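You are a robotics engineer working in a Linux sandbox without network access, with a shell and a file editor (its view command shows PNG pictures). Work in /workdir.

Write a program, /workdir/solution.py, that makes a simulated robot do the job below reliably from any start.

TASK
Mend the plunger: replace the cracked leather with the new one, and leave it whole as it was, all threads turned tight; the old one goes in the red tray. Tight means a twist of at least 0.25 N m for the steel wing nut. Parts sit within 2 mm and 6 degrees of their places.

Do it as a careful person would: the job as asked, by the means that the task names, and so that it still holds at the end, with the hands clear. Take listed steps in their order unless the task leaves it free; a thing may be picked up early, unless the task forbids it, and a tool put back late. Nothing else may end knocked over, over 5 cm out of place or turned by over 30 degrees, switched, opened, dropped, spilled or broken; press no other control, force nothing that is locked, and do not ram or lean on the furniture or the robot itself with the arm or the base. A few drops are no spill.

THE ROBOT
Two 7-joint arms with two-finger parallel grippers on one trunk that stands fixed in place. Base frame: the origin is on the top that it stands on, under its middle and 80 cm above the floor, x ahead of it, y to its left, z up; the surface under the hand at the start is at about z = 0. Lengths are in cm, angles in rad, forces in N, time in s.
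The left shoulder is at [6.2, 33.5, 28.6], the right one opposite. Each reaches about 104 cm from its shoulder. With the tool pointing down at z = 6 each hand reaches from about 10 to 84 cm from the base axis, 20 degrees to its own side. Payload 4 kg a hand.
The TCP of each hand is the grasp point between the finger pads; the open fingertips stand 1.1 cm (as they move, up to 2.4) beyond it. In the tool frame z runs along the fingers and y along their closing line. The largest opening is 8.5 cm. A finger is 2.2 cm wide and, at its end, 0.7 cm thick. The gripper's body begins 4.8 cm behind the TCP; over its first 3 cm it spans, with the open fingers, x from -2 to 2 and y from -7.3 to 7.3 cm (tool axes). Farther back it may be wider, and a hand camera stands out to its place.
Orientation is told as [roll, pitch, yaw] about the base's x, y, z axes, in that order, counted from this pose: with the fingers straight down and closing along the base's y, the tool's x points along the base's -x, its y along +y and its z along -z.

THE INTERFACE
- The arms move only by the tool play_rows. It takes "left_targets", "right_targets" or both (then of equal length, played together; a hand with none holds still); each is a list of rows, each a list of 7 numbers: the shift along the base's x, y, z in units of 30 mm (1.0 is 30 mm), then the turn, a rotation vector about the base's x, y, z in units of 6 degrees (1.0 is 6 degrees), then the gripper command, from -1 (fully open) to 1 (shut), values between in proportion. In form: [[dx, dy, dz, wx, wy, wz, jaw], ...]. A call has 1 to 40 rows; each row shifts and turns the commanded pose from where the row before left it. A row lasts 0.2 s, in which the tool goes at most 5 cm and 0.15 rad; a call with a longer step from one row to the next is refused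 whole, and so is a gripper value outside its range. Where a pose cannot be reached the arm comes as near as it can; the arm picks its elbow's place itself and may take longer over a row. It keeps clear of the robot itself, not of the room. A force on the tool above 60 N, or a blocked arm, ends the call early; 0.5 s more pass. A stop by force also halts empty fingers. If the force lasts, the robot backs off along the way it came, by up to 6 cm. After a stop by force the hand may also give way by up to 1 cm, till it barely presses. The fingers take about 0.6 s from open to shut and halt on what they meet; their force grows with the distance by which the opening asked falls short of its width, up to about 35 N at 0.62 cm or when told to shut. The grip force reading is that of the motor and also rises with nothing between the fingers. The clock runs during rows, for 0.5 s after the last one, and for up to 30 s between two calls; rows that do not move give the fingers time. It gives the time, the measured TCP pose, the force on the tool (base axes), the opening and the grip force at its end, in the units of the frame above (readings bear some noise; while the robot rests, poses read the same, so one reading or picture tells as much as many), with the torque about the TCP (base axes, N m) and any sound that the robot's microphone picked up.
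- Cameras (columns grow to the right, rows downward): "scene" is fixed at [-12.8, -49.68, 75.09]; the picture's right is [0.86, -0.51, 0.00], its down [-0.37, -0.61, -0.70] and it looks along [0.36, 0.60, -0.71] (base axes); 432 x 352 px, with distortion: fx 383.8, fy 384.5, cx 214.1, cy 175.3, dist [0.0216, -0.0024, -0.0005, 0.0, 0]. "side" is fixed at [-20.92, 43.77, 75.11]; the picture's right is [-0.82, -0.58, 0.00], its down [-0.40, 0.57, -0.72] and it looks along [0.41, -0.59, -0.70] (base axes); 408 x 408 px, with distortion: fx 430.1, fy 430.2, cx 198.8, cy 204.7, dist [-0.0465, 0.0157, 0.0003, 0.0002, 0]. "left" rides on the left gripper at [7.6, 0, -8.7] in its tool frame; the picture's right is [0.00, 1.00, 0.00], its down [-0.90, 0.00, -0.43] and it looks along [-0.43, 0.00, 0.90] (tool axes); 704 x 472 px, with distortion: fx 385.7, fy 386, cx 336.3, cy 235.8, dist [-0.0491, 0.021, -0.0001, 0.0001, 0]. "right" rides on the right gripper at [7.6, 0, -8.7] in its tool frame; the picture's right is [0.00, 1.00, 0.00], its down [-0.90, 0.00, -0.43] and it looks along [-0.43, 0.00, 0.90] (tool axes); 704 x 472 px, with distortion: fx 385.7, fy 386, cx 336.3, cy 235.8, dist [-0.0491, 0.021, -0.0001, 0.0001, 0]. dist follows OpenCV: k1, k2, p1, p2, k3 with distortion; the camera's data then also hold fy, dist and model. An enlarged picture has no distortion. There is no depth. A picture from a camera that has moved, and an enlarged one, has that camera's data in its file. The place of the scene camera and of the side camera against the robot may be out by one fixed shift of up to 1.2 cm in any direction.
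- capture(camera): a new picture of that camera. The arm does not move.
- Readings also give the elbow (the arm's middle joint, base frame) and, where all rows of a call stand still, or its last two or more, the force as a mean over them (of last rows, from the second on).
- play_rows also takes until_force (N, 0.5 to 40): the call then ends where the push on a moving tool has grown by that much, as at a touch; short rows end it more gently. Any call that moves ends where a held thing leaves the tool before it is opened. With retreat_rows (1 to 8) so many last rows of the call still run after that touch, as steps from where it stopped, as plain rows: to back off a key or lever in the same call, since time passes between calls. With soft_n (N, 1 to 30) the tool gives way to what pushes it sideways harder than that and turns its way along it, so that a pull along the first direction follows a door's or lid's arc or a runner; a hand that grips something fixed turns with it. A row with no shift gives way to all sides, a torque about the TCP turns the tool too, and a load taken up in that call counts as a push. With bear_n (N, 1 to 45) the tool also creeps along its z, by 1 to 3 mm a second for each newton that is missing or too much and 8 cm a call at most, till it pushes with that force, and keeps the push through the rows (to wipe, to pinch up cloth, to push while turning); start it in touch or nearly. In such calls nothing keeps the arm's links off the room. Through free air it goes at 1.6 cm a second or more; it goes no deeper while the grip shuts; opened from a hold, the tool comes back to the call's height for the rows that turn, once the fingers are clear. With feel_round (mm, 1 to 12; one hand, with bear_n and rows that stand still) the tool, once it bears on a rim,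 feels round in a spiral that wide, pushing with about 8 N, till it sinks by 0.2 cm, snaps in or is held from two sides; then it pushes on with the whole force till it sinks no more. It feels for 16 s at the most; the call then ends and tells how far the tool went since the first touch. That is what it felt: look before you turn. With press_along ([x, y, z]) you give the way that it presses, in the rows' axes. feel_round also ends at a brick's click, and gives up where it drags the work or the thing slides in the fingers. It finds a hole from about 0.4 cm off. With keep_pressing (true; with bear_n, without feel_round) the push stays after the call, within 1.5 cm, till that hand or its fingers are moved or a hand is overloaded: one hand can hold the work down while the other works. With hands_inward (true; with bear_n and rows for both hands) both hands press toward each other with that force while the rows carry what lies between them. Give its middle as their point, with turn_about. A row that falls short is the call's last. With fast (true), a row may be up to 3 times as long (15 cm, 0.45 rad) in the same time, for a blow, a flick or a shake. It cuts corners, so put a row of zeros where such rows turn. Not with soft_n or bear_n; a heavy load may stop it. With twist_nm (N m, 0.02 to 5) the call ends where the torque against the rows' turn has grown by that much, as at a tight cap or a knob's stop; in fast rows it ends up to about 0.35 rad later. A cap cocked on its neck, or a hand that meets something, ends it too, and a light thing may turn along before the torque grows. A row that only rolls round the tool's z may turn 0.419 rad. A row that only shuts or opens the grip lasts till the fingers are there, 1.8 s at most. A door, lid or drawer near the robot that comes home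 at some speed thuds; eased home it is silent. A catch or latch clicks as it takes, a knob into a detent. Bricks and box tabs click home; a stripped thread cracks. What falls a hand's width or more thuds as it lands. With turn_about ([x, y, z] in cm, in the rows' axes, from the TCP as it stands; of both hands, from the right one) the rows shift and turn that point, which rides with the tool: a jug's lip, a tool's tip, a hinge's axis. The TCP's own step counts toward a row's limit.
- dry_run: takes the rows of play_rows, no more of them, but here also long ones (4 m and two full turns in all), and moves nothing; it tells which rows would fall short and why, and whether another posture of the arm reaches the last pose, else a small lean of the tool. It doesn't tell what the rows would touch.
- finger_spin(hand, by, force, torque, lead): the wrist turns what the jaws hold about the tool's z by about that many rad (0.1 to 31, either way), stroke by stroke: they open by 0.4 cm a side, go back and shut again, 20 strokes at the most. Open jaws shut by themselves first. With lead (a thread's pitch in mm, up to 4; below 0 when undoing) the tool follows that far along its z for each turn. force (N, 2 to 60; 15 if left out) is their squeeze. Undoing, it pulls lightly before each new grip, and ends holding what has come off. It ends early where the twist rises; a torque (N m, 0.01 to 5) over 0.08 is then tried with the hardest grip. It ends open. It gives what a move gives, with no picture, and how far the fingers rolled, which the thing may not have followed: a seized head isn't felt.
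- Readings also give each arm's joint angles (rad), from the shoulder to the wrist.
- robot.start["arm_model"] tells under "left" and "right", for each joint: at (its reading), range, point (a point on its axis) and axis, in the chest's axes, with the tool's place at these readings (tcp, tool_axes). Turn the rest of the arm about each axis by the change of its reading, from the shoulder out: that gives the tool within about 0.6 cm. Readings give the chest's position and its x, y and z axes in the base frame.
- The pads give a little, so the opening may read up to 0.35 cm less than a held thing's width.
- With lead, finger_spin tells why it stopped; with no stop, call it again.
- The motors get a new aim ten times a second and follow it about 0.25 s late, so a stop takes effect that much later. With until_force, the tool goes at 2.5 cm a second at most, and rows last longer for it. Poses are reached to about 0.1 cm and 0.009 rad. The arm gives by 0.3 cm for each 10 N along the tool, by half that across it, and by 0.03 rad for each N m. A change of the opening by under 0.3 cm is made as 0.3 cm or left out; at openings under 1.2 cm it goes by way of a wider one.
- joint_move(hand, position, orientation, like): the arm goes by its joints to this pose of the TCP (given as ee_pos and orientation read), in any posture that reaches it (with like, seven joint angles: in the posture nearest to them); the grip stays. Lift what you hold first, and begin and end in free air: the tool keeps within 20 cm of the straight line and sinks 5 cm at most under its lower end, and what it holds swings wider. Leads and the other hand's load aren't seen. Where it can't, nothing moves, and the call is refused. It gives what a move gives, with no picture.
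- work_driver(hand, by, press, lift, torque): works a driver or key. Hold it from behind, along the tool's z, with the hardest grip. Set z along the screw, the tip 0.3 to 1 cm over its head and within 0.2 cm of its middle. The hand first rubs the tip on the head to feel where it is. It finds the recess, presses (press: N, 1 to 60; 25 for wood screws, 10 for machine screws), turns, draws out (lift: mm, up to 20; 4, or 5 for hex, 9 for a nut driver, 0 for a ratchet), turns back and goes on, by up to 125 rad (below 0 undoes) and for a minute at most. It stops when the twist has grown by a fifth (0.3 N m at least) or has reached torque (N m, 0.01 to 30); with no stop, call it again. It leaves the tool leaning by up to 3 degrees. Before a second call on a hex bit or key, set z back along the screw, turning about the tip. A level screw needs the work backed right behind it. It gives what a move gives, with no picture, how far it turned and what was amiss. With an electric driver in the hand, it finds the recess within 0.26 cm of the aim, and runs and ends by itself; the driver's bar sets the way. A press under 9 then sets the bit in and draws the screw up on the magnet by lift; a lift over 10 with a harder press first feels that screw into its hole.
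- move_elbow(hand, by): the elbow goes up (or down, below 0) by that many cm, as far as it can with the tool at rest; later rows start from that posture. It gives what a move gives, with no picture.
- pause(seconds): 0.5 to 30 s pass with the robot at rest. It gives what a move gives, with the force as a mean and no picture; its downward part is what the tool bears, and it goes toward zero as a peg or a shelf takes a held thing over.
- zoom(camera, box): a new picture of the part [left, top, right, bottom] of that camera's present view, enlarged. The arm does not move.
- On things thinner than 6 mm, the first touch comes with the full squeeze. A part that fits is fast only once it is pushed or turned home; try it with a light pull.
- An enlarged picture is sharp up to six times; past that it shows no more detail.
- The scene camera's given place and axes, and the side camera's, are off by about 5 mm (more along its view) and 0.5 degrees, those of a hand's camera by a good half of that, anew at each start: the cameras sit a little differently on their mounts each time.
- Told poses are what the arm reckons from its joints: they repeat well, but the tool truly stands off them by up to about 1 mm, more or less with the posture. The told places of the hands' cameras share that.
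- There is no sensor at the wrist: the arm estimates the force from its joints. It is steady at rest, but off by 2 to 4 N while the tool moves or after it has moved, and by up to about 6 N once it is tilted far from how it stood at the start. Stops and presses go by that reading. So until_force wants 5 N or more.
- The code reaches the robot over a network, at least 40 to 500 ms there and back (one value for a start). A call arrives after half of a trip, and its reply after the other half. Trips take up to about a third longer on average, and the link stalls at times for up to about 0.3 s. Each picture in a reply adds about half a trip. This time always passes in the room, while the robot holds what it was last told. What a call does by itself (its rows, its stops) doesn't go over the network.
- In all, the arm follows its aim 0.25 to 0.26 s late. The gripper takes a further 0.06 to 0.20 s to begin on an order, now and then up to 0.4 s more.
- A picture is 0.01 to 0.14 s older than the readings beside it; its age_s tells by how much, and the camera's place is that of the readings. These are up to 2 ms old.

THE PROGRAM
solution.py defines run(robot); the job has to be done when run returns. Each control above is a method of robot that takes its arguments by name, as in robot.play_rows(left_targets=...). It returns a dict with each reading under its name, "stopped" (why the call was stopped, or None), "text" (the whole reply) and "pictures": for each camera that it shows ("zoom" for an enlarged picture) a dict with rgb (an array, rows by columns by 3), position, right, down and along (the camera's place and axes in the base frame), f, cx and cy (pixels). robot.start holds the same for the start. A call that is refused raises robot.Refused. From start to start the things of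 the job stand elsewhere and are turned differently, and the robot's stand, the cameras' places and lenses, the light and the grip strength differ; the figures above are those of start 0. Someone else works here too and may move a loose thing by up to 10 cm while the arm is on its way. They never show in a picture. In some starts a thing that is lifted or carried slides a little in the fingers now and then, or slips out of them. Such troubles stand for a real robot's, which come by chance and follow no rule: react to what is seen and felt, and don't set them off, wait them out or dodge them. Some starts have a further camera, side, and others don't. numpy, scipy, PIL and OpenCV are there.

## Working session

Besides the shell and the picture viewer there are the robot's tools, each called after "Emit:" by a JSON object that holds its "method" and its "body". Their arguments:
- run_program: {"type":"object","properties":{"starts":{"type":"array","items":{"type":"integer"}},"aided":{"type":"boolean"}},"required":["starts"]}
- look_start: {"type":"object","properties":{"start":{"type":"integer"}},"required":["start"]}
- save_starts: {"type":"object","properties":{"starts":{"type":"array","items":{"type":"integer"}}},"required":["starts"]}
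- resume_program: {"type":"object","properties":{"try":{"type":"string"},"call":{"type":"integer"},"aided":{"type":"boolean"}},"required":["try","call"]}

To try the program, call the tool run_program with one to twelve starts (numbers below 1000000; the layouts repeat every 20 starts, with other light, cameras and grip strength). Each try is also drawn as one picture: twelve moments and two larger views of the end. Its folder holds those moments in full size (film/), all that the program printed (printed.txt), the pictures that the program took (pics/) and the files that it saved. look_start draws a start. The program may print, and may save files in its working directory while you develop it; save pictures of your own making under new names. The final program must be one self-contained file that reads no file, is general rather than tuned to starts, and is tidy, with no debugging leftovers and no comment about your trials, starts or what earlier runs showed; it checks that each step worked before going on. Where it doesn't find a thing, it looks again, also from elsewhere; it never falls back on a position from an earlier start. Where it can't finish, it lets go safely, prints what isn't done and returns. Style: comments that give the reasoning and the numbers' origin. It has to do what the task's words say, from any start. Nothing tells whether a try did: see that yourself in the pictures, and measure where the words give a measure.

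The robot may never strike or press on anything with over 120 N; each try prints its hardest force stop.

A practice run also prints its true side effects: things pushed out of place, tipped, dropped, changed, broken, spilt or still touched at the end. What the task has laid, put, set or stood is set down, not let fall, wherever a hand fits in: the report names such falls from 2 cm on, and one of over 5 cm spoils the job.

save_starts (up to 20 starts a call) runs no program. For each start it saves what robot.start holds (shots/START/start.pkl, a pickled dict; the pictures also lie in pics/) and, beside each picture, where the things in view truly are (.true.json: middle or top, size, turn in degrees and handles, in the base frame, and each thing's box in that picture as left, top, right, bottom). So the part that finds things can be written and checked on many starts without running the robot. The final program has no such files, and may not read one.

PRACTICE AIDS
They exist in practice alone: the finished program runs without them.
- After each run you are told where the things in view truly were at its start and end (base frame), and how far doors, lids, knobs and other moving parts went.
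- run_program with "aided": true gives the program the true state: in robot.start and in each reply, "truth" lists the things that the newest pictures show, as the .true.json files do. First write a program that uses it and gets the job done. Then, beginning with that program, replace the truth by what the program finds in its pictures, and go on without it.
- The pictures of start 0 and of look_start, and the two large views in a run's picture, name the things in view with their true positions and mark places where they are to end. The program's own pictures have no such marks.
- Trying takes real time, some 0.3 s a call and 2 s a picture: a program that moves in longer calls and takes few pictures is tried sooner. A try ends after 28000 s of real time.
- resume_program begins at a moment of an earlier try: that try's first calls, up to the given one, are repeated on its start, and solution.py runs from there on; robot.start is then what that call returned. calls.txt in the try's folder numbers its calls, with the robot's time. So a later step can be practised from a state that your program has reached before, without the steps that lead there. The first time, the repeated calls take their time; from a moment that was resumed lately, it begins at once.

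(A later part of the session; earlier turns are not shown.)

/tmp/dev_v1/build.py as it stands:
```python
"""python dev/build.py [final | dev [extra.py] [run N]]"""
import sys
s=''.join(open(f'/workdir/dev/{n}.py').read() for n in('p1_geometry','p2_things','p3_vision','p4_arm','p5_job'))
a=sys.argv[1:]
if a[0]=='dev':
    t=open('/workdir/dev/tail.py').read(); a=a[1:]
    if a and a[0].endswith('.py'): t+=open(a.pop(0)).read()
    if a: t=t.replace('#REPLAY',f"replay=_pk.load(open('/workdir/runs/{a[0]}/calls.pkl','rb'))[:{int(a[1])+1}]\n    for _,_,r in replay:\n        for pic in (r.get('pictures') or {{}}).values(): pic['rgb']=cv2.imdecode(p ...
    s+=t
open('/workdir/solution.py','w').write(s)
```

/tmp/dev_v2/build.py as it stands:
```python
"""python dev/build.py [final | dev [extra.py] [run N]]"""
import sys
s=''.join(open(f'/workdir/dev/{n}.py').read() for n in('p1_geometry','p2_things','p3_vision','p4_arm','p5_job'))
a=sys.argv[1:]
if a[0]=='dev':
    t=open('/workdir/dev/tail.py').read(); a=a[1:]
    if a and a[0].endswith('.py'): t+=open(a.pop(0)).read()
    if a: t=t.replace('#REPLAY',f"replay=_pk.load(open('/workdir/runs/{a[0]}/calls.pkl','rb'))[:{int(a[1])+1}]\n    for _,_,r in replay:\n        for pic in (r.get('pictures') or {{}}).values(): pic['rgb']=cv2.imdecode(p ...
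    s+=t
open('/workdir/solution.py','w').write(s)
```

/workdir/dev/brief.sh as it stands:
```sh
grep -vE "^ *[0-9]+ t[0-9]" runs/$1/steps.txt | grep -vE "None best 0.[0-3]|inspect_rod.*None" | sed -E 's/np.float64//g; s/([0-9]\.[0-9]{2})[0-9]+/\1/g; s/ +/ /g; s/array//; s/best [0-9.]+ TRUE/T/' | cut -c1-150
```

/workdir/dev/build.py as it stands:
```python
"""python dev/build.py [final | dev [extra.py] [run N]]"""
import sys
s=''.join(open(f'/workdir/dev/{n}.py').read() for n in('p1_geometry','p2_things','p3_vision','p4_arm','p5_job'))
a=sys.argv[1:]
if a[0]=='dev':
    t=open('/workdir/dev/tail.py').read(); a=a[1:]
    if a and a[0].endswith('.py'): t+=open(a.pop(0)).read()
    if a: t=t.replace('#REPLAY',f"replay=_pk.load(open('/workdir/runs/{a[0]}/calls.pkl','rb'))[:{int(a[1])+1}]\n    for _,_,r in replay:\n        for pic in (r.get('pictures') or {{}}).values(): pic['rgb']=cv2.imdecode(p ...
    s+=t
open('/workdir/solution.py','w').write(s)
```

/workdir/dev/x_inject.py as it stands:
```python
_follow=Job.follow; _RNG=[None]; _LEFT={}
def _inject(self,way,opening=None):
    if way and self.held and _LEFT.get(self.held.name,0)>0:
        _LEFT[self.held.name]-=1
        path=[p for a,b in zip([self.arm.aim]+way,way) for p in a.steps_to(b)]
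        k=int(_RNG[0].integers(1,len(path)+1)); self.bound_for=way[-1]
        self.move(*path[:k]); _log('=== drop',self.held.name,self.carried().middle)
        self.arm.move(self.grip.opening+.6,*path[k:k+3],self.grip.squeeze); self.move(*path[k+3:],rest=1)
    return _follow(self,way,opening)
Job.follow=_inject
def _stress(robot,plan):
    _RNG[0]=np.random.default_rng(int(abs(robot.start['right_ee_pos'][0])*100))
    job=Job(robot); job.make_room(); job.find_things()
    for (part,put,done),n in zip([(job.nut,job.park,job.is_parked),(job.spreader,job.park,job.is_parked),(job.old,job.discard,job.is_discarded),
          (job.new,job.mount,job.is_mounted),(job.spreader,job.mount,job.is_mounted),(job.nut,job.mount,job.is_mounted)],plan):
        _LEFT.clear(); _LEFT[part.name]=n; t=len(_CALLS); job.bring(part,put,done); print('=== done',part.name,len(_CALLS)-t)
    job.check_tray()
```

```bash
cd /workdir; sh dev/brief.sh 030_start62 | cut -c1-130; echo; grep -c screw_down runs/030_start*/steps.txt; grep -c dry runs/030_start*/steps.txt
```

```text
 plunger [9.06 2.96 0. ] [ 0.17 -0.25 0.19] [ 0.02 0.27 -0.07] (-220, -40)
 tray mid[ 7.51 17.99 1.65] tilt 0.0 yaw 90 score 0.69
27 inspect new leather mid[ 10.25 -22.06 0.85] tilt 0.1 yaw -0 score 0.83 best 0.83 
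29 inspect_rod wing nut mid[ 9.15 2.88 10.92] tilt 0.8 yaw -90 score 0.61 best 0.61 
32 inspect_rod wing nut mid[ 9.04 2.96 10.76] tilt 0.7 yaw -90 score 0.71 best 0.71 
48 in hand wing nut mid[ 9.06 2.97 13.6 ] tilt 0.7 yaw -43 score 0.70 tool [-0.04 -0.03 1.57] skew 0.8 
 chose of 198 yaw -105 lean [1. 0.] [([17.25, 7.25, 0. ]), (-105.0), (0.0)]
53 in hand wing nut mid[17.25 7.24 5.63] tilt 0.6 yaw -108 score 0.76 tool [-0.05 -0.03 1.59] skew 0.7 
57 inspect wing nut mid[17.27 7.39 1.17] tilt 0.0 yaw -108 score 0.74 best 0.76 
 chose of 300 yaw -75 lean [0. 0.] [2.6, (0.80)]
60 inspect spreader mid[9.07 2.99 8.1 ] tilt 0.3 yaw 0 score 0.90 best 0.90 
63 inspect spreader mid[9.05 2.93 8.1 ] tilt 0.4 yaw 0 score 0.89 best 0.89 
66 in hand spreader mid[ 9.06 2.89 13.86] tilt 0.2 yaw 0 score 0.89 tool [-0.11 -0.02 2.43] skew 0.3 
 chose of 209 yaw -90 lean [0. 0.] [([16.5 , -3.25, 0. ]), (-90.0), (0.0)]
## Trouble: the spreader slipped out of the fingers
72 fallen? spreader [15.75 -2.75 1.5 ] mid[15.81 -2.64 1.51] tilt 0.2 yaw -0 score 0.90 best 0.90 
 chose of 426 yaw -120 lean [0. 0.] [5.7, (0.70)]
75 inspect cracked leather mid[9.1 2.99 7.04] tilt 0.1 yaw 0 score 0.67 best 0.67 
78 inspect cracked leather mid[9.07 2.97 7.04] tilt 0.1 yaw 0 score 0.65 best 0.65 
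81 in hand cracked leather mid[ 9.05 2.99 13.18] tilt 0.3 yaw 0 score 0.64 tool [ 0.05 -0.04 1.65] skew 0.3 
 chose of 44 yaw -135 lean [-0. 0.] [([ 7.51, 17.99, 0.4 ]), (-135.0), (0.0)]
 tray mid[ 7.44 18.04 1.65] tilt 0.0 yaw 89 score 0.83
86 in hand cracked leather mid[ 7.47 17.97 5.67] tilt 1.5 yaw -15 score 0.70 tool [ 0.03 -0.03 1.69] skew 2.0 
90 inspect cracked leather mid[ 7.43 18.04 1.28] tilt 0.1 yaw -15 score 0.81 best 0.81 
 chose of 60 yaw -75 lean [-29. -8.] [5.7, (0.60)]
93 inspect new leather mid[ 10.35 -22.04 0.86] tilt 0.1 yaw -0 score 0.75 best 0.75 
96 inspect new leather mid[ 10.34 -22.07 0.88] tilt 0.2 yaw -0 score 0.62 best 0.62 
99 in hand new leather mid[ 10.33 -22.21 4.81] tilt 0.3 yaw -0 score 0.65 tool [ 0.1 -0.01 1.78] skew 29.8 
 chose of 10 yaw -135 lean [-21. 21.] [np.int64(-135)]
 rod end [ 9.05 2.95 11.2 ] [-0.01 -0. 11.2 ] yaw -135 score 0.61
103 in hand new leather mid[ 5.88 -0.24 14.08] tilt 0.0 yaw -60 score 0.60 tool [0.07 0.02 1.74] skew 29.9 
105 in hand new leather mid[ 9.03 2.97 12.55] tilt 0.0 yaw -60 score 0.59 tool [0.1 0.01 1.74] skew 29.9 
108 in hand new leather mid[ 8.99 2.94 11.51] tilt 0.1 yaw -60 score 0.60 tool [ 0.08 -0.01 1.73] skew 29.9 
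110 in hand new leather mid[8.51 2.46 6.75] tilt 1.3 yaw -60 score 0.55 tool [-0.4 -0.02 2.3 ] skew 28.6 
112 inspect_rod new leather mid[9.12 3.02 7.06] tilt 0.2 yaw 0 score 0.72 best 0.72 
 chose of 234 yaw -195 lean [0. 0.] [2.6, (0.79)]
115 inspect spreader mid[15.8 -2.66 1.51] tilt 0.2 yaw -0 score 0.87 best 0.87 
118 inspect spreader mid[15.79 -2.63 1.51] tilt 0.4 yaw -0 score 0.90 best 0.90 
121 in hand spreader mid[15.76 -2.71 5.48] tilt 0.5 yaw -0 score 0.92 tool [ 0. -0.01 2.4 ] skew 0.3 
 chose of 9 yaw -90 lean [0. 0.] [np.int64(-90)]
 rod end [ 9.06 3.02 11.2 ] [-0. 0.06 11.2 ] yaw -90 score 0.67
125 in hand spreader mid[ 9.01 -1.48 14.66] tilt 0.2 yaw 105 score 0.90 tool [ 0.05 -0.01 2.43] skew 0.1 
127 in hand spreader mid[ 8.98 2.99 13.19] tilt 0.1 yaw 90 score 0.92 tool [-0.01 -0.02 2.42] skew 0.0 
130 in hand spreader mid[ 9.02 3.02 12.11] tilt 0.3 yaw 90 score 0.91 tool [ 0.06 -0.05 2.47] skew 0.2 
132 in hand spreader mid[9.06 3.02 9.87] tilt 0.6 yaw 60 score 0.91 tool [ 0.04 -0.02 2.42] skew 0.6 
135 in hand spreader mid[9.06 3. 8.09] tilt 0.2 yaw 90 score 0.86 tool [ 0.04 -0.03 2.39] skew 0.2 
137 inspect_rod spreader mid[9.08 3.04 8.08] tilt 0.3 yaw 0 score 0.90 best 0.90 
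 chose of 64 yaw -108 lean [0. 0.] [2.0, (0.49)]
140 inspect wing nut mid[17.28 7.39 1.17] tilt 0.2 yaw -108 score 0.78 best 0.80 
143 inspect wing nut mid[17.26 7.38 1.17] tilt 0.3 yaw -108 score 0.75 best 0.75 
146 in hand wing nut mid[17.17 7.37 5.16] tilt 1.1 yaw -108 score 0.77 tool [-0.01 -0.05 1.61] skew 1.3 
 chose of 8 yaw -45 lean [0. 1.] [np.int64(-45)]
 rod end [ 9.02 2.99 11.2 ] [-0.04 0.03 11.2 ] yaw -45 score 0.68
150 in hand wing nut mid[12.27 -0.2 14.38] tilt 0.5 yaw -45 score 0.77 tool [-0.01 0.01 1.61] skew 1.4 
152 in hand wing nut mid[ 9.03 2.99 12.85] tilt 0.4 yaw -46 score 0.75 tool [-0.04 0.01 1.56] skew 1.7 
155 in hand wing nut mid[ 9.06 2.91 12.1 ] tilt 1.1 yaw -45 score 0.80 tool [-0.05 -0.03 1.68] skew 0.7 
157 in hand wing nut mid[ 9. 2.98 13.14] tilt 0.7 yaw -45 score 0.73 tool [-0.05 -0.02 1.66] skew 2.1 
159 in hand wing nut mid[ 9.06 3.03 12.92] tilt 0.2 yaw -45 score 0.76 tool [-0.04 -0. 1.63] skew 2.0 
162 in hand wing nut mid[ 9.05 2.94 12.14] tilt 1.5 yaw -45 score 0.82 tool [-0.02 -0.01 1.61] skew 0.7 
164 in hand wing nut mid[ 8.99 3. 13.16] tilt 0.2 yaw -45 score 0.74 tool [ 0.01 -0. 1.61] skew 1.8 
166 in hand wing nut mid[ 9. 2.97 12.91] tilt 0.3 yaw -45 score 0.76 tool [-0.03 -0.01 1.63] skew 2.1 
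171 in hand wing nut mid[ 9.1 2.98 11.94] tilt 1.6 yaw -45 score 0.81 tool [ 0.02 -0.01 1.59] skew 0.6 
173 in hand wing nut mid[ 9.06 2.91 11.6 ] tilt 0.2 yaw -45 score 0.81 tool [-0.01 -0.02 1.62] skew 1.8 
175 inspect_rod wing nut mid[ 9.05 2.96 11.6 ] tilt 0.6 yaw -45 score 0.74 best 0.74 
178 inspect_rod wing nut mid[ 9. 3. 11.77] tilt 0.5 yaw -45 score 0.71 best 0.71 
212 inspect_rod wing nut mid[ 9.05 2.95 10.73] tilt 0.5 yaw -60 score 0.74 best 0.74 
## The wing nut is seated and was turned with 0.64 N m.
 tray mid[ 7.69 17.91 1.65] tilt 0.0 yaw 90 score 0.70
216 inspect cracked leather mid[ 7.49 17.93 1.26] tilt 0.4 yaw -15 score 0.67 best 0.70 
## The plunger is mended and the cracked leather lies in the red tray.

runs/030_start24/steps.txt:87
runs/030_start26/steps.txt:34
runs/030_start27/steps.txt:45
runs/030_start29/steps.txt:46
runs/030_start62/steps.txt:33
runs/030_start24/steps.txt:0
runs/030_start26/steps.txt:0
runs/030_start27/steps.txt:0
runs/030_start29/steps.txt:0
runs/030_start62/steps.txt:0
```

```bash
cd /workdir; grep -B8 -A12 "Trouble" runs/030_start26/steps.txt | cut -c1-190; echo; grep screw_down runs/030_start24/steps.txt | awk '{print $1,$2,$4,$7,$10,$14,$15}' | head -120 | paste - - - 
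```

```text
111 t241.5 release<mount n7 p[13.92, -1.73, 16.17] o[  0. -10. -75.] F[-1.7, -0.4, 0.7] Tz0.03 w6.99 g0.0   
112    inspect_rod new leather mid[13.93 -1.93  7.08] tilt 0.1 yaw -0 score 0.72 best 0.72 
   chose of 212 yaw -90 lean [0. 0.] [2.6, np.float64(0.7995705400528972)]
114 t245.1 take<persist n8 p[21.22, -8.5, 11.9] o[  0.   0. -90.] F[0.1, -0.5, 2.9] Tz0.0 w4.51 g0.0   
115    inspect spreader mid[21.2  -8.47  1.51] tilt 0.2 yaw -15 score 0.88 best 0.89 
116 t246.6 take<persist n2 p[21.19, -8.54, 8.39] o[  0.   0. -90.] F[-1.6, 1.3, 2.1] Tz-0.01 w4.51 g0.1   
117 t249.1 take<persist n9 p[21.23, -8.49, 3.88] o[  0.  -0. -90.] F[-0.9, 1.2, 3.9] Tz0.03 w4.51 g0.1 {'until_force': 8}  
118    inspect spreader None best 0.05 
## Trouble: the spreader was moved while the hand came down
119 t251.8 recover<persist n9 p[21.16, -8.48, 17.0] o[  0.   0. -90.] F[-0.4, 0.5, 1.0] Tz0.08 w4.51 g0.1   
121    inspect_rod spreader None best 0.27 
122    inspect spreader mid[ 13.68 -12.66   1.51] tilt 0.2 yaw -0 score 0.87 best 0.89 
   chose of 89 yaw -120 lean [-9.  5.] [2.6, np.float64(0.7996220415985671)]
124 t256.0 take<persist n10 p[13.81, -12.47, 11.85] o[  -0.  -10. -120.] F[-1.9, 0.2, 2.5] Tz0.08 w4.51 g0.1   
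125    inspect spreader mid[ 13.69 -12.63   1.51] tilt 0.3 yaw -0 score 0.83 best 0.85 
126 t257.4 take<persist n2 p[13.83, -12.39, 8.31] o[  -0.  -10. -120.] F[1.9, -0.4, 3.3] Tz-0.01 w4.51 g0.0   
127 t259.8 take<persist n9 p[13.8, -12.37, 3.85] o[  -0.  -10. -120.] F[-1.7, 0.9, 3.3] Tz0.16 w4.51 g0.1 {'until_force': 8}  
128    inspect spreader mid[ 13.7  -12.67   1.51] tilt 0.3 yaw -0 score 0.82 best 0.83 
129 t262.0 take<persist n1 p[13.8, -12.35, 3.87] o[  -0.  -10. -120.] F[-2.4, -0.1, 3.4] Tz0.12 w2.52 g30.0   
130 t263.4 lift<take n4 p[13.86, -12.44, 7.87] o[  -0.  -10. -120.] F[-0.7, 0.1, 0.5] Tz-0.04 w2.52 g29.6   
131    in hand spreader mid[ 13.69 -12.74   5.42] tilt 0.3 yaw -15 score 0.85 tool [0.09 0.01 2.47] skew 9.6 

202 t298.3 n6 13.2] -0. 1.9] Tz0.03	203 t300.4 n3 13.2] -0. 2.4] Tz0.01	204 t303.4 n10 13.16] -0. 1.2] Tz-0.05
205 t307.9 n11 13.11] 0. 0.0] Tz0.0	206 t312.7 n21 13.04] 0. 0.6] Tz0.03	207 t317.5 n11 13.06] 0. -1.9] Tz-0.15
208 t320.9 n21 13.03] -0. -1.5] Tz0.12	209 t321.9 n2 13.02] -0. 0.1] Tz0.06	210 t322.8 n2 13.02] -0. -0.3] Tz0.01
211 t323.8 n2 13.02] -0. -0.7] Tz0.06	212 t324.8 n2 13.02] -0. -0.6] Tz0.09	213 t325.8 n2 13.02] -0. 1.9] Tz0.08
214 t326.8 n2 13.02] -0. 1.1] Tz0.09	215 t327.7 n2 13.02] -0. -0.4] Tz0.11	216 t328.7 n2 13.01] -0. 0.1] Tz0.03
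217 t329.7 n2 13.01] -0. 0.4] Tz0.05	218 t330.7 n2 13.01] -0. -0.3] Tz0.08	219 t331.6 n2 13.01] -0. -0.4] Tz0.07
220 t332.6 n2 13.01] -0. 0.1] Tz0.09	221 t333.6 n2 13.01] -0. 0.0] Tz0.06	222 t334.6 n2 13.01] -0. 1.7] Tz0.11
223 t335.6 n2 13.01] -0. 0.5] Tz0.1	224 t336.5 n2 13.0] -0. -0.4] Tz0.02	225 t337.5 n2 13.0] -0. 0.4] Tz0.08
226 t338.5 n2 13.0] -0. 1.0] Tz0.06	227 t339.5 n2 13.0] -0. -0.2] Tz0.14	228 t340.4 n2 13.0] 0. -0.7] Tz0.03
229 t341.4 n2 13.0] -0. 0.1] Tz0.01	230 t342.4 n2 13.0] -0. 0.6] Tz0.02	231 t343.4 n2 13.0] -0. -0.6] Tz-0.04
232 t344.4 n2 13.0] -0. -0.8] Tz-0.05	233 t346.1 n6 12.99] -0. 0.3] Tz-0.13	234 t351.0 n11 12.95] 0. 0.4] Tz-0.1
235 t357.0 n21 12.87] -0. 1.2] Tz-0.08	236 t361.9 n11 12.87] 0. 1.2] Tz-0.07	237 t367.9 n21 12.78] -0. -1.7] Tz-0.05
238 t372.8 n11 12.84] 0. 0.0] Tz-0.08	239 t376.1 n21 12.8] -0. -1.5] Tz0.06	240 t377.0 n2 12.8] -0. 1.9] Tz0.09
241 t378.0 n2 12.77] -0. 4.3] Tz0.06	242 t379.0 n2 12.77] 0. 3.1] Tz-0.01	243 t380.0 n2 12.77] -0. 2.4] Tz0.02
244 t380.9 n2 12.77] -0. 2.5] Tz-0.04	245 t381.9 n2 12.77] -0. 3.5] Tz0.03	246 t382.9 n2 12.76] -0. 3.6] Tz0.06
247 t383.9 n2 12.76] -0. 2.9] Tz0.11	248 t384.9 n2 12.76] -0. 0.1] Tz0.11	249 t385.9 n2 12.76] 0. 0.4] Tz0.16
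250 t386.8 n2 12.76] -0. 4.0] Tz0.11	251 t387.8 n2 12.76] -0. 3.7] Tz0.07	252 t388.8 n2 12.75] 0. 1.9] Tz-0.02
253 t389.8 n2 12.75] -0. 3.8] Tz-0.01	254 t390.7 n2 12.75] -0. 3.7] Tz0.01	255 t391.7 n2 12.75] -0. 0.7] Tz0.04
256 t392.7 n2 12.75] 0. 0.5] Tz0.05	257 t393.6 n2 12.75] 0. 0.6] Tz0.07	258 t394.6 n2 12.75] 0. 2.6] Tz0.11
259 t395.6 n2 12.75] 0. 3.2] Tz0.13	260 t396.6 n2 12.74] 0. 2.7] Tz0.17	261 t397.6 n2 12.74] 0. 2.9] Tz0.13
262 t398.6 n2 12.74] 0. 2.3] Tz0.08	263 t399.5 n2 12.74] 0. -1.7] Tz0.01	264 t400.7 n3 12.73] 0. 0.3] Tz-0.12
265 t405.7 n11 12.7] 0. -1.1] Tz-0.08	266 t411.3 n21 12.64] -0. -0.5] Tz0.09	267 t416.7 n11 12.59] 0. 0.4] Tz-0.04
268 t422.0 n21 12.52] -0. -1.0] Tz-0.08	269 t427.0 n11 12.55] 0. 0.7] Tz0.06	270 t431.9 n21 12.47] -0. 1.0] Tz0.04
271 t437.0 n11 12.45] -0. -1.5] Tz-0.16	272 t444.5 n21 12.37] -0. 1.6] Tz-0.04	273 t449.6 n11 12.34] 0. -0.5] Tz0.03
274 t454.8 n21 12.25] -0. 0.5] Tz0.1	275 t460.0 n11 12.27] 0. -0.6] Tz0.02	276 t465.2 n21 12.21] -0. 0.5] Tz-0.13
277 t470.1 n11 12.3] -0. -0.8] Tz-0.13	278 t474.2 n21 12.26] -0. -1.0] Tz-0.16	279 t475.2 n2 12.26] 0. 0.1] Tz0.05
280 t476.1 n2 12.26] 0. 1.3] Tz0.2	281 t477.9 n2 12.26] 0. -0.9] Tz0.3	282 t478.9 n2 12.27] 0. -4.2] Tz0.29
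283 t479.8 n2 12.28] 0. -0.3] Tz0.26	284 t480.8 n2 12.28] 0. -0.8] Tz0.44	285 t481.8 n2 12.28] 0. -0.7] Tz0.43
286 t482.7 n2 12.28] 0. -1.1] Tz0.26	287 t483.7 n2 12.28] 0. 0.3] Tz0.63	288 t486.2 n4 16.22] 0. -2.1] Tz-0.16
```

```bash
cd /workdir; grep -h -o "heard.*" runs/03*/steps.txt runs/025*/steps.txt | sort | uniq -c; grep -B6 -A3 Trouble runs/030_start62/steps.txt | cut -c1-200; for r in runs/030_*; do grep -E "inspect(_rod)? cracked|in hand cracked" $r/steps.txt | grep -o "score [0-9.]*" | tr '\n' ' '; echo; done
```

```text
      1 heard: thud']
63    inspect spreader mid[9.05 2.93 8.1 ] tilt 0.4 yaw 0 score 0.89 best 0.89 
 64 t173.4 take<persist n1 p[9.07, 3.05, 10.44] o[ -0.   0. -75.] F[3.9, 0.3, -0.4] Tz0.13 w2.52 g40.7   
 65 t175.4 lift<take n6 p[9.06, 3.01, 16.29] o[ -0.   0. -75.] F[1.6, -1.5, -3.2] Tz0.02 w2.52 g41.2   
66    in hand spreader mid[ 9.06  2.89 13.86] tilt 0.2 yaw 0 score 0.89 tool [-0.11 -0.02  2.43] skew 0.3 
   chose of 209 yaw -90 lean [0. 0.] [array([16.5 , -3.25,  0.  ]), np.float64(-90.0), np.float64(0.0)]
 68 t178.7 hover_over<park n6 p[16.6, -3.14, 14.91] o[ -0.   0. -90.] F[2.7, -0.5, 0.3] Tz0.11 w0.0 g28.8  stopped in row 6 (right hand): the held thing left the tool; the comma ['heard: thud']
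## Trouble: the spreader slipped out of the fingers
 69 t179.9 recover<persist n2 p[16.53, -3.13, 17.0] o[ -0.   0. -90.] F[2.7, -0.2, -0.9] Tz-0.02 w0.0 g29.3   
71    inspect_rod spreader None best 0.21 
72    fallen? spreader [15.75 -2.75  1.5 ] mid[15.81 -2.64  1.51] tilt 0.2 yaw -0 score 0.90 best 0.90 
score 0.67 score 0.64 score 0.68 score 0.69 score 0.75 score 0.61 
score 0.68 score 0.64 score 0.68 score 0.71 score 0.76 score 0.61 
score 0.69 score 0.63 score 0.68 score 0.72 score 0.71 score 0.62 
score 0.74 score 0.67 score 0.71 score 0.76 score 0.76 score 0.68 
score 0.67 score 0.65 score 0.64 score 0.70 score 0.81 score 0.67 
```

View /workdir/runs/030_start62/film.png

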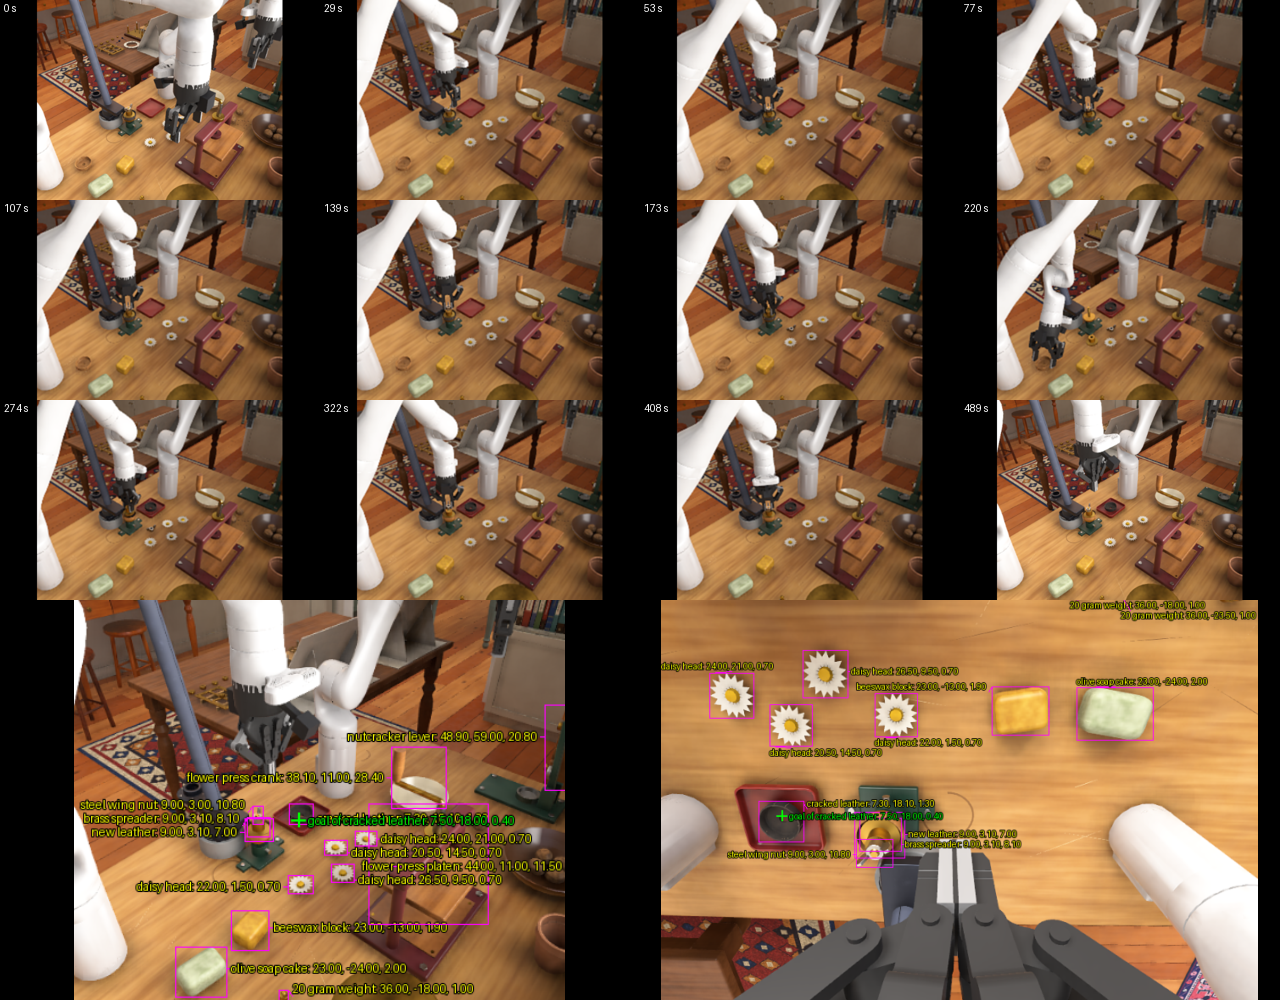

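```bash
cd /workdir; (cat dev/x_inject.py; echo "def _run(robot): _stress(robot,[1,2,1,2,1,1])") > dev/x.py; python dev/build.py dev dev/x.py
```

```text
(no output)
```

Emit:
{"method": "run_program", "body": {"starts": [42,57,53], "aided": true}}

```text
start 42: the program ran to its end; ended at 1278 s after 517 calls; force stops 0; side effects: none; picture: runs/031_start42/film.png
truly, at the start (base frame, cm): new leather middle [10.3, -22.0, 0.9], turned -166.0 degrees; brass spreader middle [9.0, 3.0, 8.1], turned -90.0 degrees; steel wing nut middle [9.0, 3.0, 10.8], turned -90.0 degrees; cracked leather middle [9.0, 3.0, 7.1], turned -90.0 degrees; scrap tray top [7.5, 18.0, 0.4], turned -90.0 degrees; flower press crank middle [38.1, 11.0, 28.4], turned to 0.0 degrees (shut 0.0, open 1800.0); flower press platen middle [44.0, 11.0, 11.5], slid to 0.0 (shut 0.0, open 8.6); nutcracker lever middle [48.9, 59.0, 20.8], turned to 0.0 degrees (shut 0.0, open 93.0); walnut middle [41.0, 35.0, 1.4], turned 110.0 degrees; walnut middle [41.0, 42.0, 1.4], turned 70.0 degrees; 20 gram weight middle [36.0, -18.0, 1.0], turned -90.0 degrees; 20 gram weight middle [36.0, -23.5, 1.0], turned -90.0 degrees; 50 gram weight middle [36.0, -29.0, 1.4], turned -90.0 degrees; kernel dish middle [26.0, 40.0, 2.1], turned -90.0 degrees; beeswax block middle [23.0, -13.0, 1.9], turned -80.0 degrees; 100 gram weight middle [36.0, -34.5, 1.8], turned -90.0 degrees
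truly, at the end (base frame, cm): new leather middle [9.0, 2.9, 7.1], turned 168.0 degrees; brass spreader middle [9.0, 3.0, 8.1], turned -154.0 degrees; steel wing nut middle [-10.5, -32.1, 1.2], turned 54.0 degrees; cracked leather middle [7.5, 18.1, 1.3], turned -100.0 degrees; scrap tray top [7.5, 18.0, 0.4], turned -90.0 degrees; nutcracker lever middle [48.9, 59.0, 20.8], turned to 0.0 degrees (shut 0.0, open 93.0); flower press crank middle [38.1, 11.0, 28.4], turned to 0.0 degrees (shut 0.0, open 1800.0); beeswax block middle [23.0, -13.0, 1.9], turned -80.0 degrees; olive soap cake middle [23.0, -24.0, 2.0], turned -98.0 degrees; daisy head middle [24.0, -2.6, 0.7], turned 44.0 degrees; walnut middle [41.0, 42.0, 1.4], turned 70.0 degrees; kernel dish middle [26.0, 40.0, 2.1], turned -90.0 degrees; walnut middle [41.0, 35.0, 1.4], turned 110.0 degrees; 20 gram weight middle [36.0, -18.0, 1.0], turned -90.0 degrees; flower press platen middle [44.0, 11.0, 11.5], slid to 0.0 (shut 0.0, open 8.6); daisy head middle [26.5, 9.5, 0.7], turned -10.0 degrees
truly, parts that move: flower press crank turns from 0 (shut) to 1800 (open) degrees: 0 at the start, 0 to 0 on the way, 0 at the end; flower press platen slides from 0 (shut) to 86 (open) mm: 0 at the start, 0 to 0 on the way, 0 at the end; nutcracker lever turns from 0 (shut) to 93 (open) degrees: 0 at the start, 0 to 0 on the way, 0 at the end
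Trouble: the wing nut slipped out of the fingers
=== done wing nut 29
Trouble: the spreader slipped out of the fingers
=== done spreader 17
Trouble: the cracked leather slipped out of the fingers
=== done cracked leather 34
Trouble: the new leather slipped out of the fingers
Trouble: the new leather slipped out of the fingers
=== done new leather 62
Trouble: the spreader slipped out of the fingers
Trouble: the spreader slipped out of the fingers
=== done spreader 95
Trouble: the wing nut slipped out of the fingers
Trouble: a finger met something on its way down to the wing nut
Trouble: the fingers came down on something beside the wing nut
Trouble: the wing nut slipped out of the fingers
Trouble: stopped in row 6 (right hand): the held thing left the tool; the commanded pose is now the measured one
Trouble: the hand finds no clear way there
Trouble: the hand finds no clear way there
Trouble: the hand finds no clear way there
Trouble: the hand finds no clear way there
Trouble: the hand finds no clear way there
Trouble: the hand finds no clear way there
Trouble: the hand finds no clear way there
Trouble: the hand finds no clear way there
Trouble: the hand finds no clear way there
Traceback (most recent call last):
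  File "solution.py", line 1571, in run
    try: _run(p)
         ~~~~^^^
  File "solution.py", line 1596, in _run
    def _run(robot): _stress(robot,[1,2,1,2,1,1])
                     ~~~~~~~^^^^^^^^^^^^^^^^^^^^^
  File "solution.py", line 1594, in _stress
    _LEFT.clear(); _LEFT[part.name]=n; t=len(_CALLS); job.bring(part,put,done); print('=== done',part.name,len(_CALLS)-t)
                                                      ~~~~~~~~~^^^^^^^^^^^^^^^
  File "solution.py", line 1439, in bring
    raise GiveUp(f"the {part.name} could not be brought to its place")
<run_path>.GiveUp: the wing nut could not be brought to its place

start 57: the program ran to its end; ended at 439 s after 190 calls; force stops 0; side effects: none; picture: runs/031_start57/film.png
truly, at the start (base frame, cm): new leather middle [5.4, -10.0, 0.9], turned -41.0 degrees; brass spreader middle [14.0, -12.0, 8.1], turned -90.0 degrees; steel wing nut middle [14.0, -12.0, 10.8], turned -90.0 degrees; cracked leather middle [14.0, -12.0, 7.1], turned -90.0 degrees; scrap tray top [12.5, 3.0, 0.4], turned -90.0 degrees; flower press crank middle [43.0, -4.0, 28.4], turned to 0.0 degrees (shut 0.0, open 1800.0); flower press platen middle [49.0, -4.0, 11.5], slid to 0.0 (shut 0.0, open 8.6); 200 gram weight middle [41.0, -55.0, 2.2], turned -90.0 degrees; 100 gram weight middle [41.0, -49.5, 1.8], turned -90.0 degrees; 50 gram weight middle [41.0, -44.0, 1.4], turned -90.0 degrees; 20 gram weight middle [41.0, -38.5, 1.0], turned -90.0 degrees; olive soap cake middle [28.0, -39.0, 2.0], turned -98.0 degrees; 20 gram weight middle [41.0, -33.0, 1.0], turned -90.0 degrees; daisy head middle [31.5, -5.5, 0.7], turned -10.0 degrees; daisy head middle [29.0, 6.0, 0.7], turned -90.0 degrees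; walnut middle [46.0, 20.0, 1.4], turned 110.0 degrees
truly, at the end (base frame, cm): 
truly, parts that move: flower press crank turns from 0 (shut) to 1800 (open) degrees: 0 at the start, 0 to 0 on the way, 0 at the end; flower press platen slides from 0 (shut) to 86 (open) mm: 0 at the start, 0 to 0 on the way, 0 at the end; nutcracker lever turns from 0 (shut) to 93 (open) degrees: 0 at the start, 0 to 0 on the way, 0 at the end
Trouble: the wing nut slipped out of the fingers
=== done wing nut 28
Trouble: the spreader slipped out of the fingers
=== done spreader 16
Trouble: the cracked leather slipped out of the fingers
=== done cracked leather 34
Trouble: the new leather was moved while the hand came down
Trouble: the new leather slipped out of the fingers
Traceback (most recent call last):
  File "solution.py", line 1571, in run
    try: _run(p)
         ~~~~^^^
  File "solution.py", line 1596, in _run
    def _run(robot): _stress(robot,[1,2,1,2,1,1])
                     ~~~~~~~^^^^^^^^^^^^^^^^^^^^^
  File "solution.py", line 1594, in _stress
    _LEFT.clear(); _LEFT[part.name]=n; t=len(_CALLS); job.bring(part,put,done); print('=== done',part.name,len(_CALLS)-t)
                                                      ~~~~~~~~~^^^^^^^^^^^^^^^
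  File "solution.py", line 1429, in bring
    self.find(part)
    ~~~~~~~~~^^^^^^
  File "solution.py", line 978, in find
    raise GiveUp(f"the {part.name} is nowhere to be seen")
<run_path>.GiveUp: the new leather is nowhere to be seen

start 53: the program ran to its end; ended at 658 s after 300 calls; force stops 0; side effects: none; picture: runs/031_start53/film.png
truly, at the start (base frame, cm): new leather middle [14.8, -21.0, 0.9], turned -168.0 degrees; brass spreader middle [14.0, -7.0, 8.1], turned -90.0 degrees; steel wing nut middle [14.0, -7.0, 10.8], turned -90.0 degrees; cracked leather middle [14.0, -7.0, 7.1], turned -90.0 degrees; scrap tray top [12.5, 8.0, 0.4], turned -90.0 degrees; flower press crank middle [43.0, 1.0, 28.4], turned to 0.0 degrees (shut 0.0, open 1800.0); flower press platen middle [49.0, 1.0, 11.5], slid to 0.0 (shut 0.0, open 8.6); 200 gram weight middle [41.0, -50.0, 2.2], turned -90.0 degrees; 100 gram weight middle [41.0, -44.5, 1.8], turned -90.0 degrees; 50 gram weight middle [41.0, -39.0, 1.4], turned -90.0 degrees; 20 gram weight middle [41.0, -33.5, 1.0], turned -90.0 degrees; 20 gram weight middle [41.0, -28.0, 1.0], turned -90.0 degrees; olive soap cake middle [28.0, -34.0, 2.0], turned -98.0 degrees; daisy head middle [31.5, -0.5, 0.7], turned -10.0 degrees; daisy head middle [27.0, -8.5, 0.7], turned 30.0 degrees
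truly, at the end (base frame, cm): new leather middle [14.0, -7.0, 7.1], turned 111.0 degrees; brass spreader middle [14.0, -6.9, 8.1], turned 179.0 degrees; steel wing nut middle [18.7, -7.2, 0.9], turned -61.0 degrees; cracked leather middle [12.6, 8.1, 1.3], turned -36.0 degrees; scrap tray top [12.4, 7.9, 0.4], turned -90.0 degrees; nutcracker lever middle [53.8, 49.0, 20.8], turned to 0.0 degrees (shut 0.0, open 93.0); flower press crank middle [43.0, 1.0, 28.4], turned to 0.0 degrees (shut 0.0, open 1800.0); daisy head middle [27.7, -11.8, 0.7], turned 21.0 degrees; beeswax block middle [28.0, -23.0, 1.9], turned -80.0 degrees; daisy head middle [25.5, 4.5, 0.7], turned -50.0 degrees; red tray middle [12.4, 7.9, 0.9], turned -90.0 degrees; olive soap cake middle [28.0, -34.0, 2.0], turned -98.0 degrees; daisy head middle [29.0, 11.0, 0.7], turned -90.0 degrees; kernel dish middle [31.0, 30.0, 2.1], turned -90.0 degrees; flower press platen middle [49.0, 1.0, 11.5], slid to 0.0 (shut 0.0, open 8.6); walnut middle [46.0, 32.0, 1.4], turned 70.0 degrees
truly, parts that move: flower press crank turns from 0 (shut) to 1800 (open) degrees: 0 at the start, 0 to 0 on the way, 0 at the end; flower press platen slides from 0 (shut) to 86 (open) mm: 0 at the start, 0 to 0 on the way, 0 at the end; nutcracker lever turns from 0 (shut) to 93 (open) degrees: 0 at the start, 0 to 0 on the way, 0 at the end
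Trouble: the wing nut slipped out of the fingers
=== done wing nut 29
Trouble: the spreader slipped out of the fingers
=== done spreader 17
Trouble: the cracked leather slipped out of the fingers
=== done cracked leather 34
Trouble: the new leather slipped out of the fingers
Trouble: the new leather slipped out of the fingers
=== done new leather 62
Trouble: the spreader slipped out of the fingers
=== done spreader 69
Trouble: the jaws did not close on the wing nut as they should
Trouble: the hand finds no clear way there
Trouble: the hand finds no clear way there
Trouble: the hand finds no clear way there
Trouble: the hand finds no clear way there
Trouble: the hand finds no clear way there
Trouble: the hand finds no clear way there
Trouble: the hand finds no clear way there
Trouble: the hand finds no clear way there
Trouble: the hand finds no clear way there
Trouble: the hand finds no clear way there
Trouble: the hand finds no clear way there
Trouble: the hand finds no clear way there
Trouble: the hand finds no clear way there
Traceback (most recent call last):
  File "solution.py", line 1571, in run
    try: _run(p)
         ~~~~^^^
  File "solution.py", line 1596, in _run
    def _run(robot): _stress(robot,[1,2,1,2,1,1])
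                     ~~~~~~~^^^^^^^^^^^^^^^^^^^^^
  File "solution.py", line 1594, in _stress
    _LEFT.clear(); _LEFT[part.name]=n; t=len(_CALLS); job.bring(part,put,done); print('=== done',part.name,len(_CALLS)-t)
                                                      ~~~~~~~~~^^^^^^^^^^^^^^^
  File "solution.py", line 1439, in bring
    raise GiveUp(f"the {part.name} could not be brought to its place")
<run_path>.GiveUp: the wing nut could not be brought to its place
```

```bash
cd /workdir; sh dev/brief.sh 031_start42 > /tmp/b42; n=$(grep -n "done spreader" /tmp/b42 | tail -1 | cut -d: -f1); tail -n +$n /tmp/b42 | cut -c1-170 | awk '!s[$0]++' | head -70
```

```text
## === done spreader 95
 chose of 60 yaw -129 lean [-8. 6.] [2.0, (0.49)]
264 inspect wing nut mid[17.05 7.75 1.23] tilt 0.9 yaw 51 score 0.74 T [17.0, 7.7, 1.2] yaw -129.0 tilt 0
267 inspect wing nut mid[17.06 7.75 1.22] tilt 0.8 yaw 51 score 0.78 T [17.0, 7.7, 1.2] yaw -129.0 tilt 0
270 in hand wing nut mid[17.01 7.7 5.22] tilt 0.6 yaw 50 score 0.82 tool [-0.05 0.01 1.67] skew 9.5 TRUE [17.0, 7.7, 5.3] yaw -129.0 tilt 0
 chose of 13 yaw -120 lean [-8. 5.] [np.int64(-120)]
=== drop wing nut [17.02 7.72 12.1 ]
## Trouble: the wing nut slipped out of the fingers
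280 fallen? wing nut [3.75 4. 1. ] None T [23.1, 2.6, 1.0] yaw -132.0 tilt 89
281 fallen? wing nut [-7.25 -5.25 1. ] None T [23.1, 2.6, 1.0] yaw -132.0 tilt 89
284 fallen? wing nut [9. 3.02 9. ] None T [23.1, 2.6, 1.0] yaw -132.0 tilt 89
292 fallen? wing nut [23.25 2.75 1. ] mid[23.11 2.59 1.02] tilt 88.6 yaw 48 score 0.70 T [23.1, 2.6, 1.0] yaw -132.0 tilt 89
 chose of 33 yaw -222 lean [0. 0.] [4.6, (0.17)]
295 inspect wing nut mid[23.13 2.65 1.03] tilt 88.4 yaw 48 score 0.78 T [23.1, 2.6, 1.0] yaw -132.0 tilt 89
## Trouble: a finger met something on its way down to the wing nut
300 fallen? wing nut [ 9.5 -2. 1. ] None T [22.7, 2.2, 1.0] yaw -147.0 tilt 85
303 fallen? wing nut [22.75 2.25 1. ] mid[22.72 2.22 1.09] tilt 85.4 yaw 33 score 0.77 T [22.7, 2.2, 1.0] yaw -147.0 tilt 85
 chose of 397 yaw -120 lean [0. 0.] [([-3.01, 2.38, 0. ]), (3.16)]
## Trouble: the fingers came down on something beside the wing nut
311 fallen? wing nut [9.5 9.25 1. ] None T [22.7, 2.2, 1.0] yaw -147.0 tilt 85
312 fallen? wing nut [ 9.25 -2.25 1.17] None T [22.7, 2.2, 1.0] yaw -147.0 tilt 85
313 fallen? wing nut [24.75 1.75 1. ] None T [22.7, 2.2, 1.0] yaw -147.0 tilt 85
314 fallen? wing nut [22.75 2.25 1. ] mid[22.74 2.25 1.07] tilt 86.2 yaw 34 score 0.81 T [22.7, 2.2, 1.0] yaw -147.0 tilt 85
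 chose of 6 yaw 35 lean [-9. 12.] [1.7, (0.54)]
317 inspect wing nut mid[22.71 2.25 1.09] tilt 85.4 yaw 33 score 0.67 T [22.7, 2.2, 1.0] yaw -147.0 tilt 85
320 inspect wing nut mid[22.71 2.13 1. ] tilt 89.8 yaw 34 score 0.73 T [22.7, 2.1, 0.9] yaw -145.0 tilt 90
324 in hand wing nut mid[22.76 2.1 4.66] tilt 89.9 yaw 34 score 0.80 tool [-0.23 -0.3 2.16] skew 90.3 TRUE [22.7, 2.0, 5.0] yaw -146.0 tilt 90
 chose of 297 yaw -105 lean [-3. 1.] [([17.25, 5.5 , 0. ]), (-105.0), (0.0)]
329 in hand wing nut mid[17.28 5.79 5.94] tilt 89.4 yaw -105 score 0.78 tool [ 0.12 -0.3 1.65] skew 89.9 TRUE [17.2, 5.6, 5.8] yaw 75.0 tilt 90
333 inspect wing nut mid[17.34 5.66 1. ] tilt 89.9 yaw -106 score 0.82 T [17.3, 5.7, 0.9] yaw 74.0 tilt 90
 chose of 37 yaw -16 lean [0. 0.] [4.6, (0.19)]
336 inspect wing nut mid[17.28 5.69 1. ] tilt 89.6 yaw -105 score 0.79 T [17.3, 5.7, 0.9] yaw 74.0 tilt 90
339 inspect wing nut mid[17.26 5.71 1. ] tilt 89.6 yaw -106 score 0.81 T [17.3, 5.7, 0.9] yaw 74.0 tilt 90
343 in hand wing nut mid[17.37 5.7 4.79] tilt 89.5 yaw -106 score 0.81 tool [-0.52 -0.01 1.31] skew 89.4 TRUE [17.3, 5.7, 4.8] yaw 74.0 tilt 90
 chose of 964 yaw -75 lean [58. 15.] [([15.75, 33.25, 0. ]), (-75.0), (29.42)]
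348 in hand wing nut mid[15.72 33.29 5.94] tilt 29.8 yaw -148 score 0.81 tool [-0.54 -0.03 1.37] skew 89.8 TRUE [15.7, 33.2, 6.0] yaw 32.0 tilt 30
354 fallen? wing nut [16.5 35. 1. ] None T [16.5, 30.6, 15.9] yaw 106.0 tilt 1
356 fallen? wing nut [16.5 35.25 1. ] None T [16.5, 30.6, 15.9] yaw 106.0 tilt 1
365 fallen? wing nut [ 3. -7. 1.] None T [20.1, -5.0, 33.0] yaw 1.0 tilt 57
367 fallen? wing nut [4. 0.25 1. ] None T [20.1, -5.0, 33.0] yaw 1.0 tilt 57
368 fallen? wing nut [-0.25 2.75 0.84] None T [20.1, -5.0, 33.0] yaw 1.0 tilt 57
385 fallen? wing nut [3.5 5. 1. ] None T [16.1, 14.0, 32.9] yaw 1.0 tilt 57
397 fallen? wing nut [2.5 3. 0.84] None T [21.1, -17.7, 33.0] yaw 61.0 tilt 57
398 fallen? wing nut [ 9.25 -2.25 1.17] None T [21.1, -17.7, 33.0] yaw 61.0 tilt 57
402 fallen? wing nut [9. 3.02 9. ] mid[8.65 0.11 8.84] tilt 120.5 yaw 153 score 0.50 T [21.1, -17.7, 33.0] yaw 61.0 tilt 57
424 fallen? wing nut [9. 3.02 9. ] None T [6.4, -15.0, 35.0] yaw 31.0 tilt 57
 chose of 152 yaw -90 lean [0. 0.] [([ 2.12, -2.12, 0. ]), 0]
## Trouble: stopped in row 6 (right hand): the held thing left the tool; the commanded pose is now the measured one
 chose of 152 yaw -60 lean [0. 0.] [([ 2.12, -2.12, 0. ]), 0]
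437 fallen? wing nut [ 8.75 -3.25 1. ] None T [-10.5, -32.1, 1.2] yaw 54.0 tilt 0
438 fallen? wing nut [ 7.5 -5.5 1. ] None T [-10.5, -32.1, 1.2] yaw 54.0 tilt 0
440 fallen? wing nut [9. 8.25 1.17] None T [-10.5, -32.1, 1.2] yaw 54.0 tilt 0
441 fallen? wing nut [ 9. -2.25 1.17] None T [-10.5, -32.1, 1.2] yaw 54.0 tilt 0
442 fallen? wing nut [9. 3.02 9. ] None T [-10.5, -32.1, 1.2] yaw 54.0 tilt 0
451 fallen? wing nut [4. 0. 1.] None T [-10.5, -32.1, 1.2] yaw 54.0 tilt 0
464 fallen? wing nut [9. 3.02 9. ] None T [-10.5, -32.1, 1.2] yaw 54.0 tilt 0
475 fallen? wing nut [9. 3.02 9. ] None T [-10.5, -32.1, 1.2] yaw 54.0 tilt 0
480 fallen? wing nut [2.5 3. 0.84] mid[4.75 1.97 2.3 ] tilt 120.5 yaw 154 score 0.59 T [-10.5, -32.1, 1.2] yaw 54.0 tilt 0
482 fallen? wing nut [ 9.25 -2.25 1.17] None T [-10.5, -32.1, 1.2] yaw 54.0 tilt 0
486 fallen? wing nut [9. 3.02 9. ] None T [-10.5, -32.1, 1.2] yaw 54.0 tilt 0
497 fallen? wing nut [9. 3.02 9. ] None T [-10.5, -32.1, 1.2] yaw 54.0 tilt 0
508 fallen? wing nut [9. 3.02 9. ] None T [-10.5, -32.1, 1.2] yaw 54.0 tilt 0
## Trouble: the hand finds no clear way there
## Traceback (most recent call last):
 File "solution.py", line 1571, in run
 try: _run(p)
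 ~~~~^^^
 File "solution.py", line 1596, in _run
 def _run(robot): _stress(robot,[1,2,1,2,1,1])
 ~~~~~~~^^^^^^^^^^^^^^^^^^^^^
```

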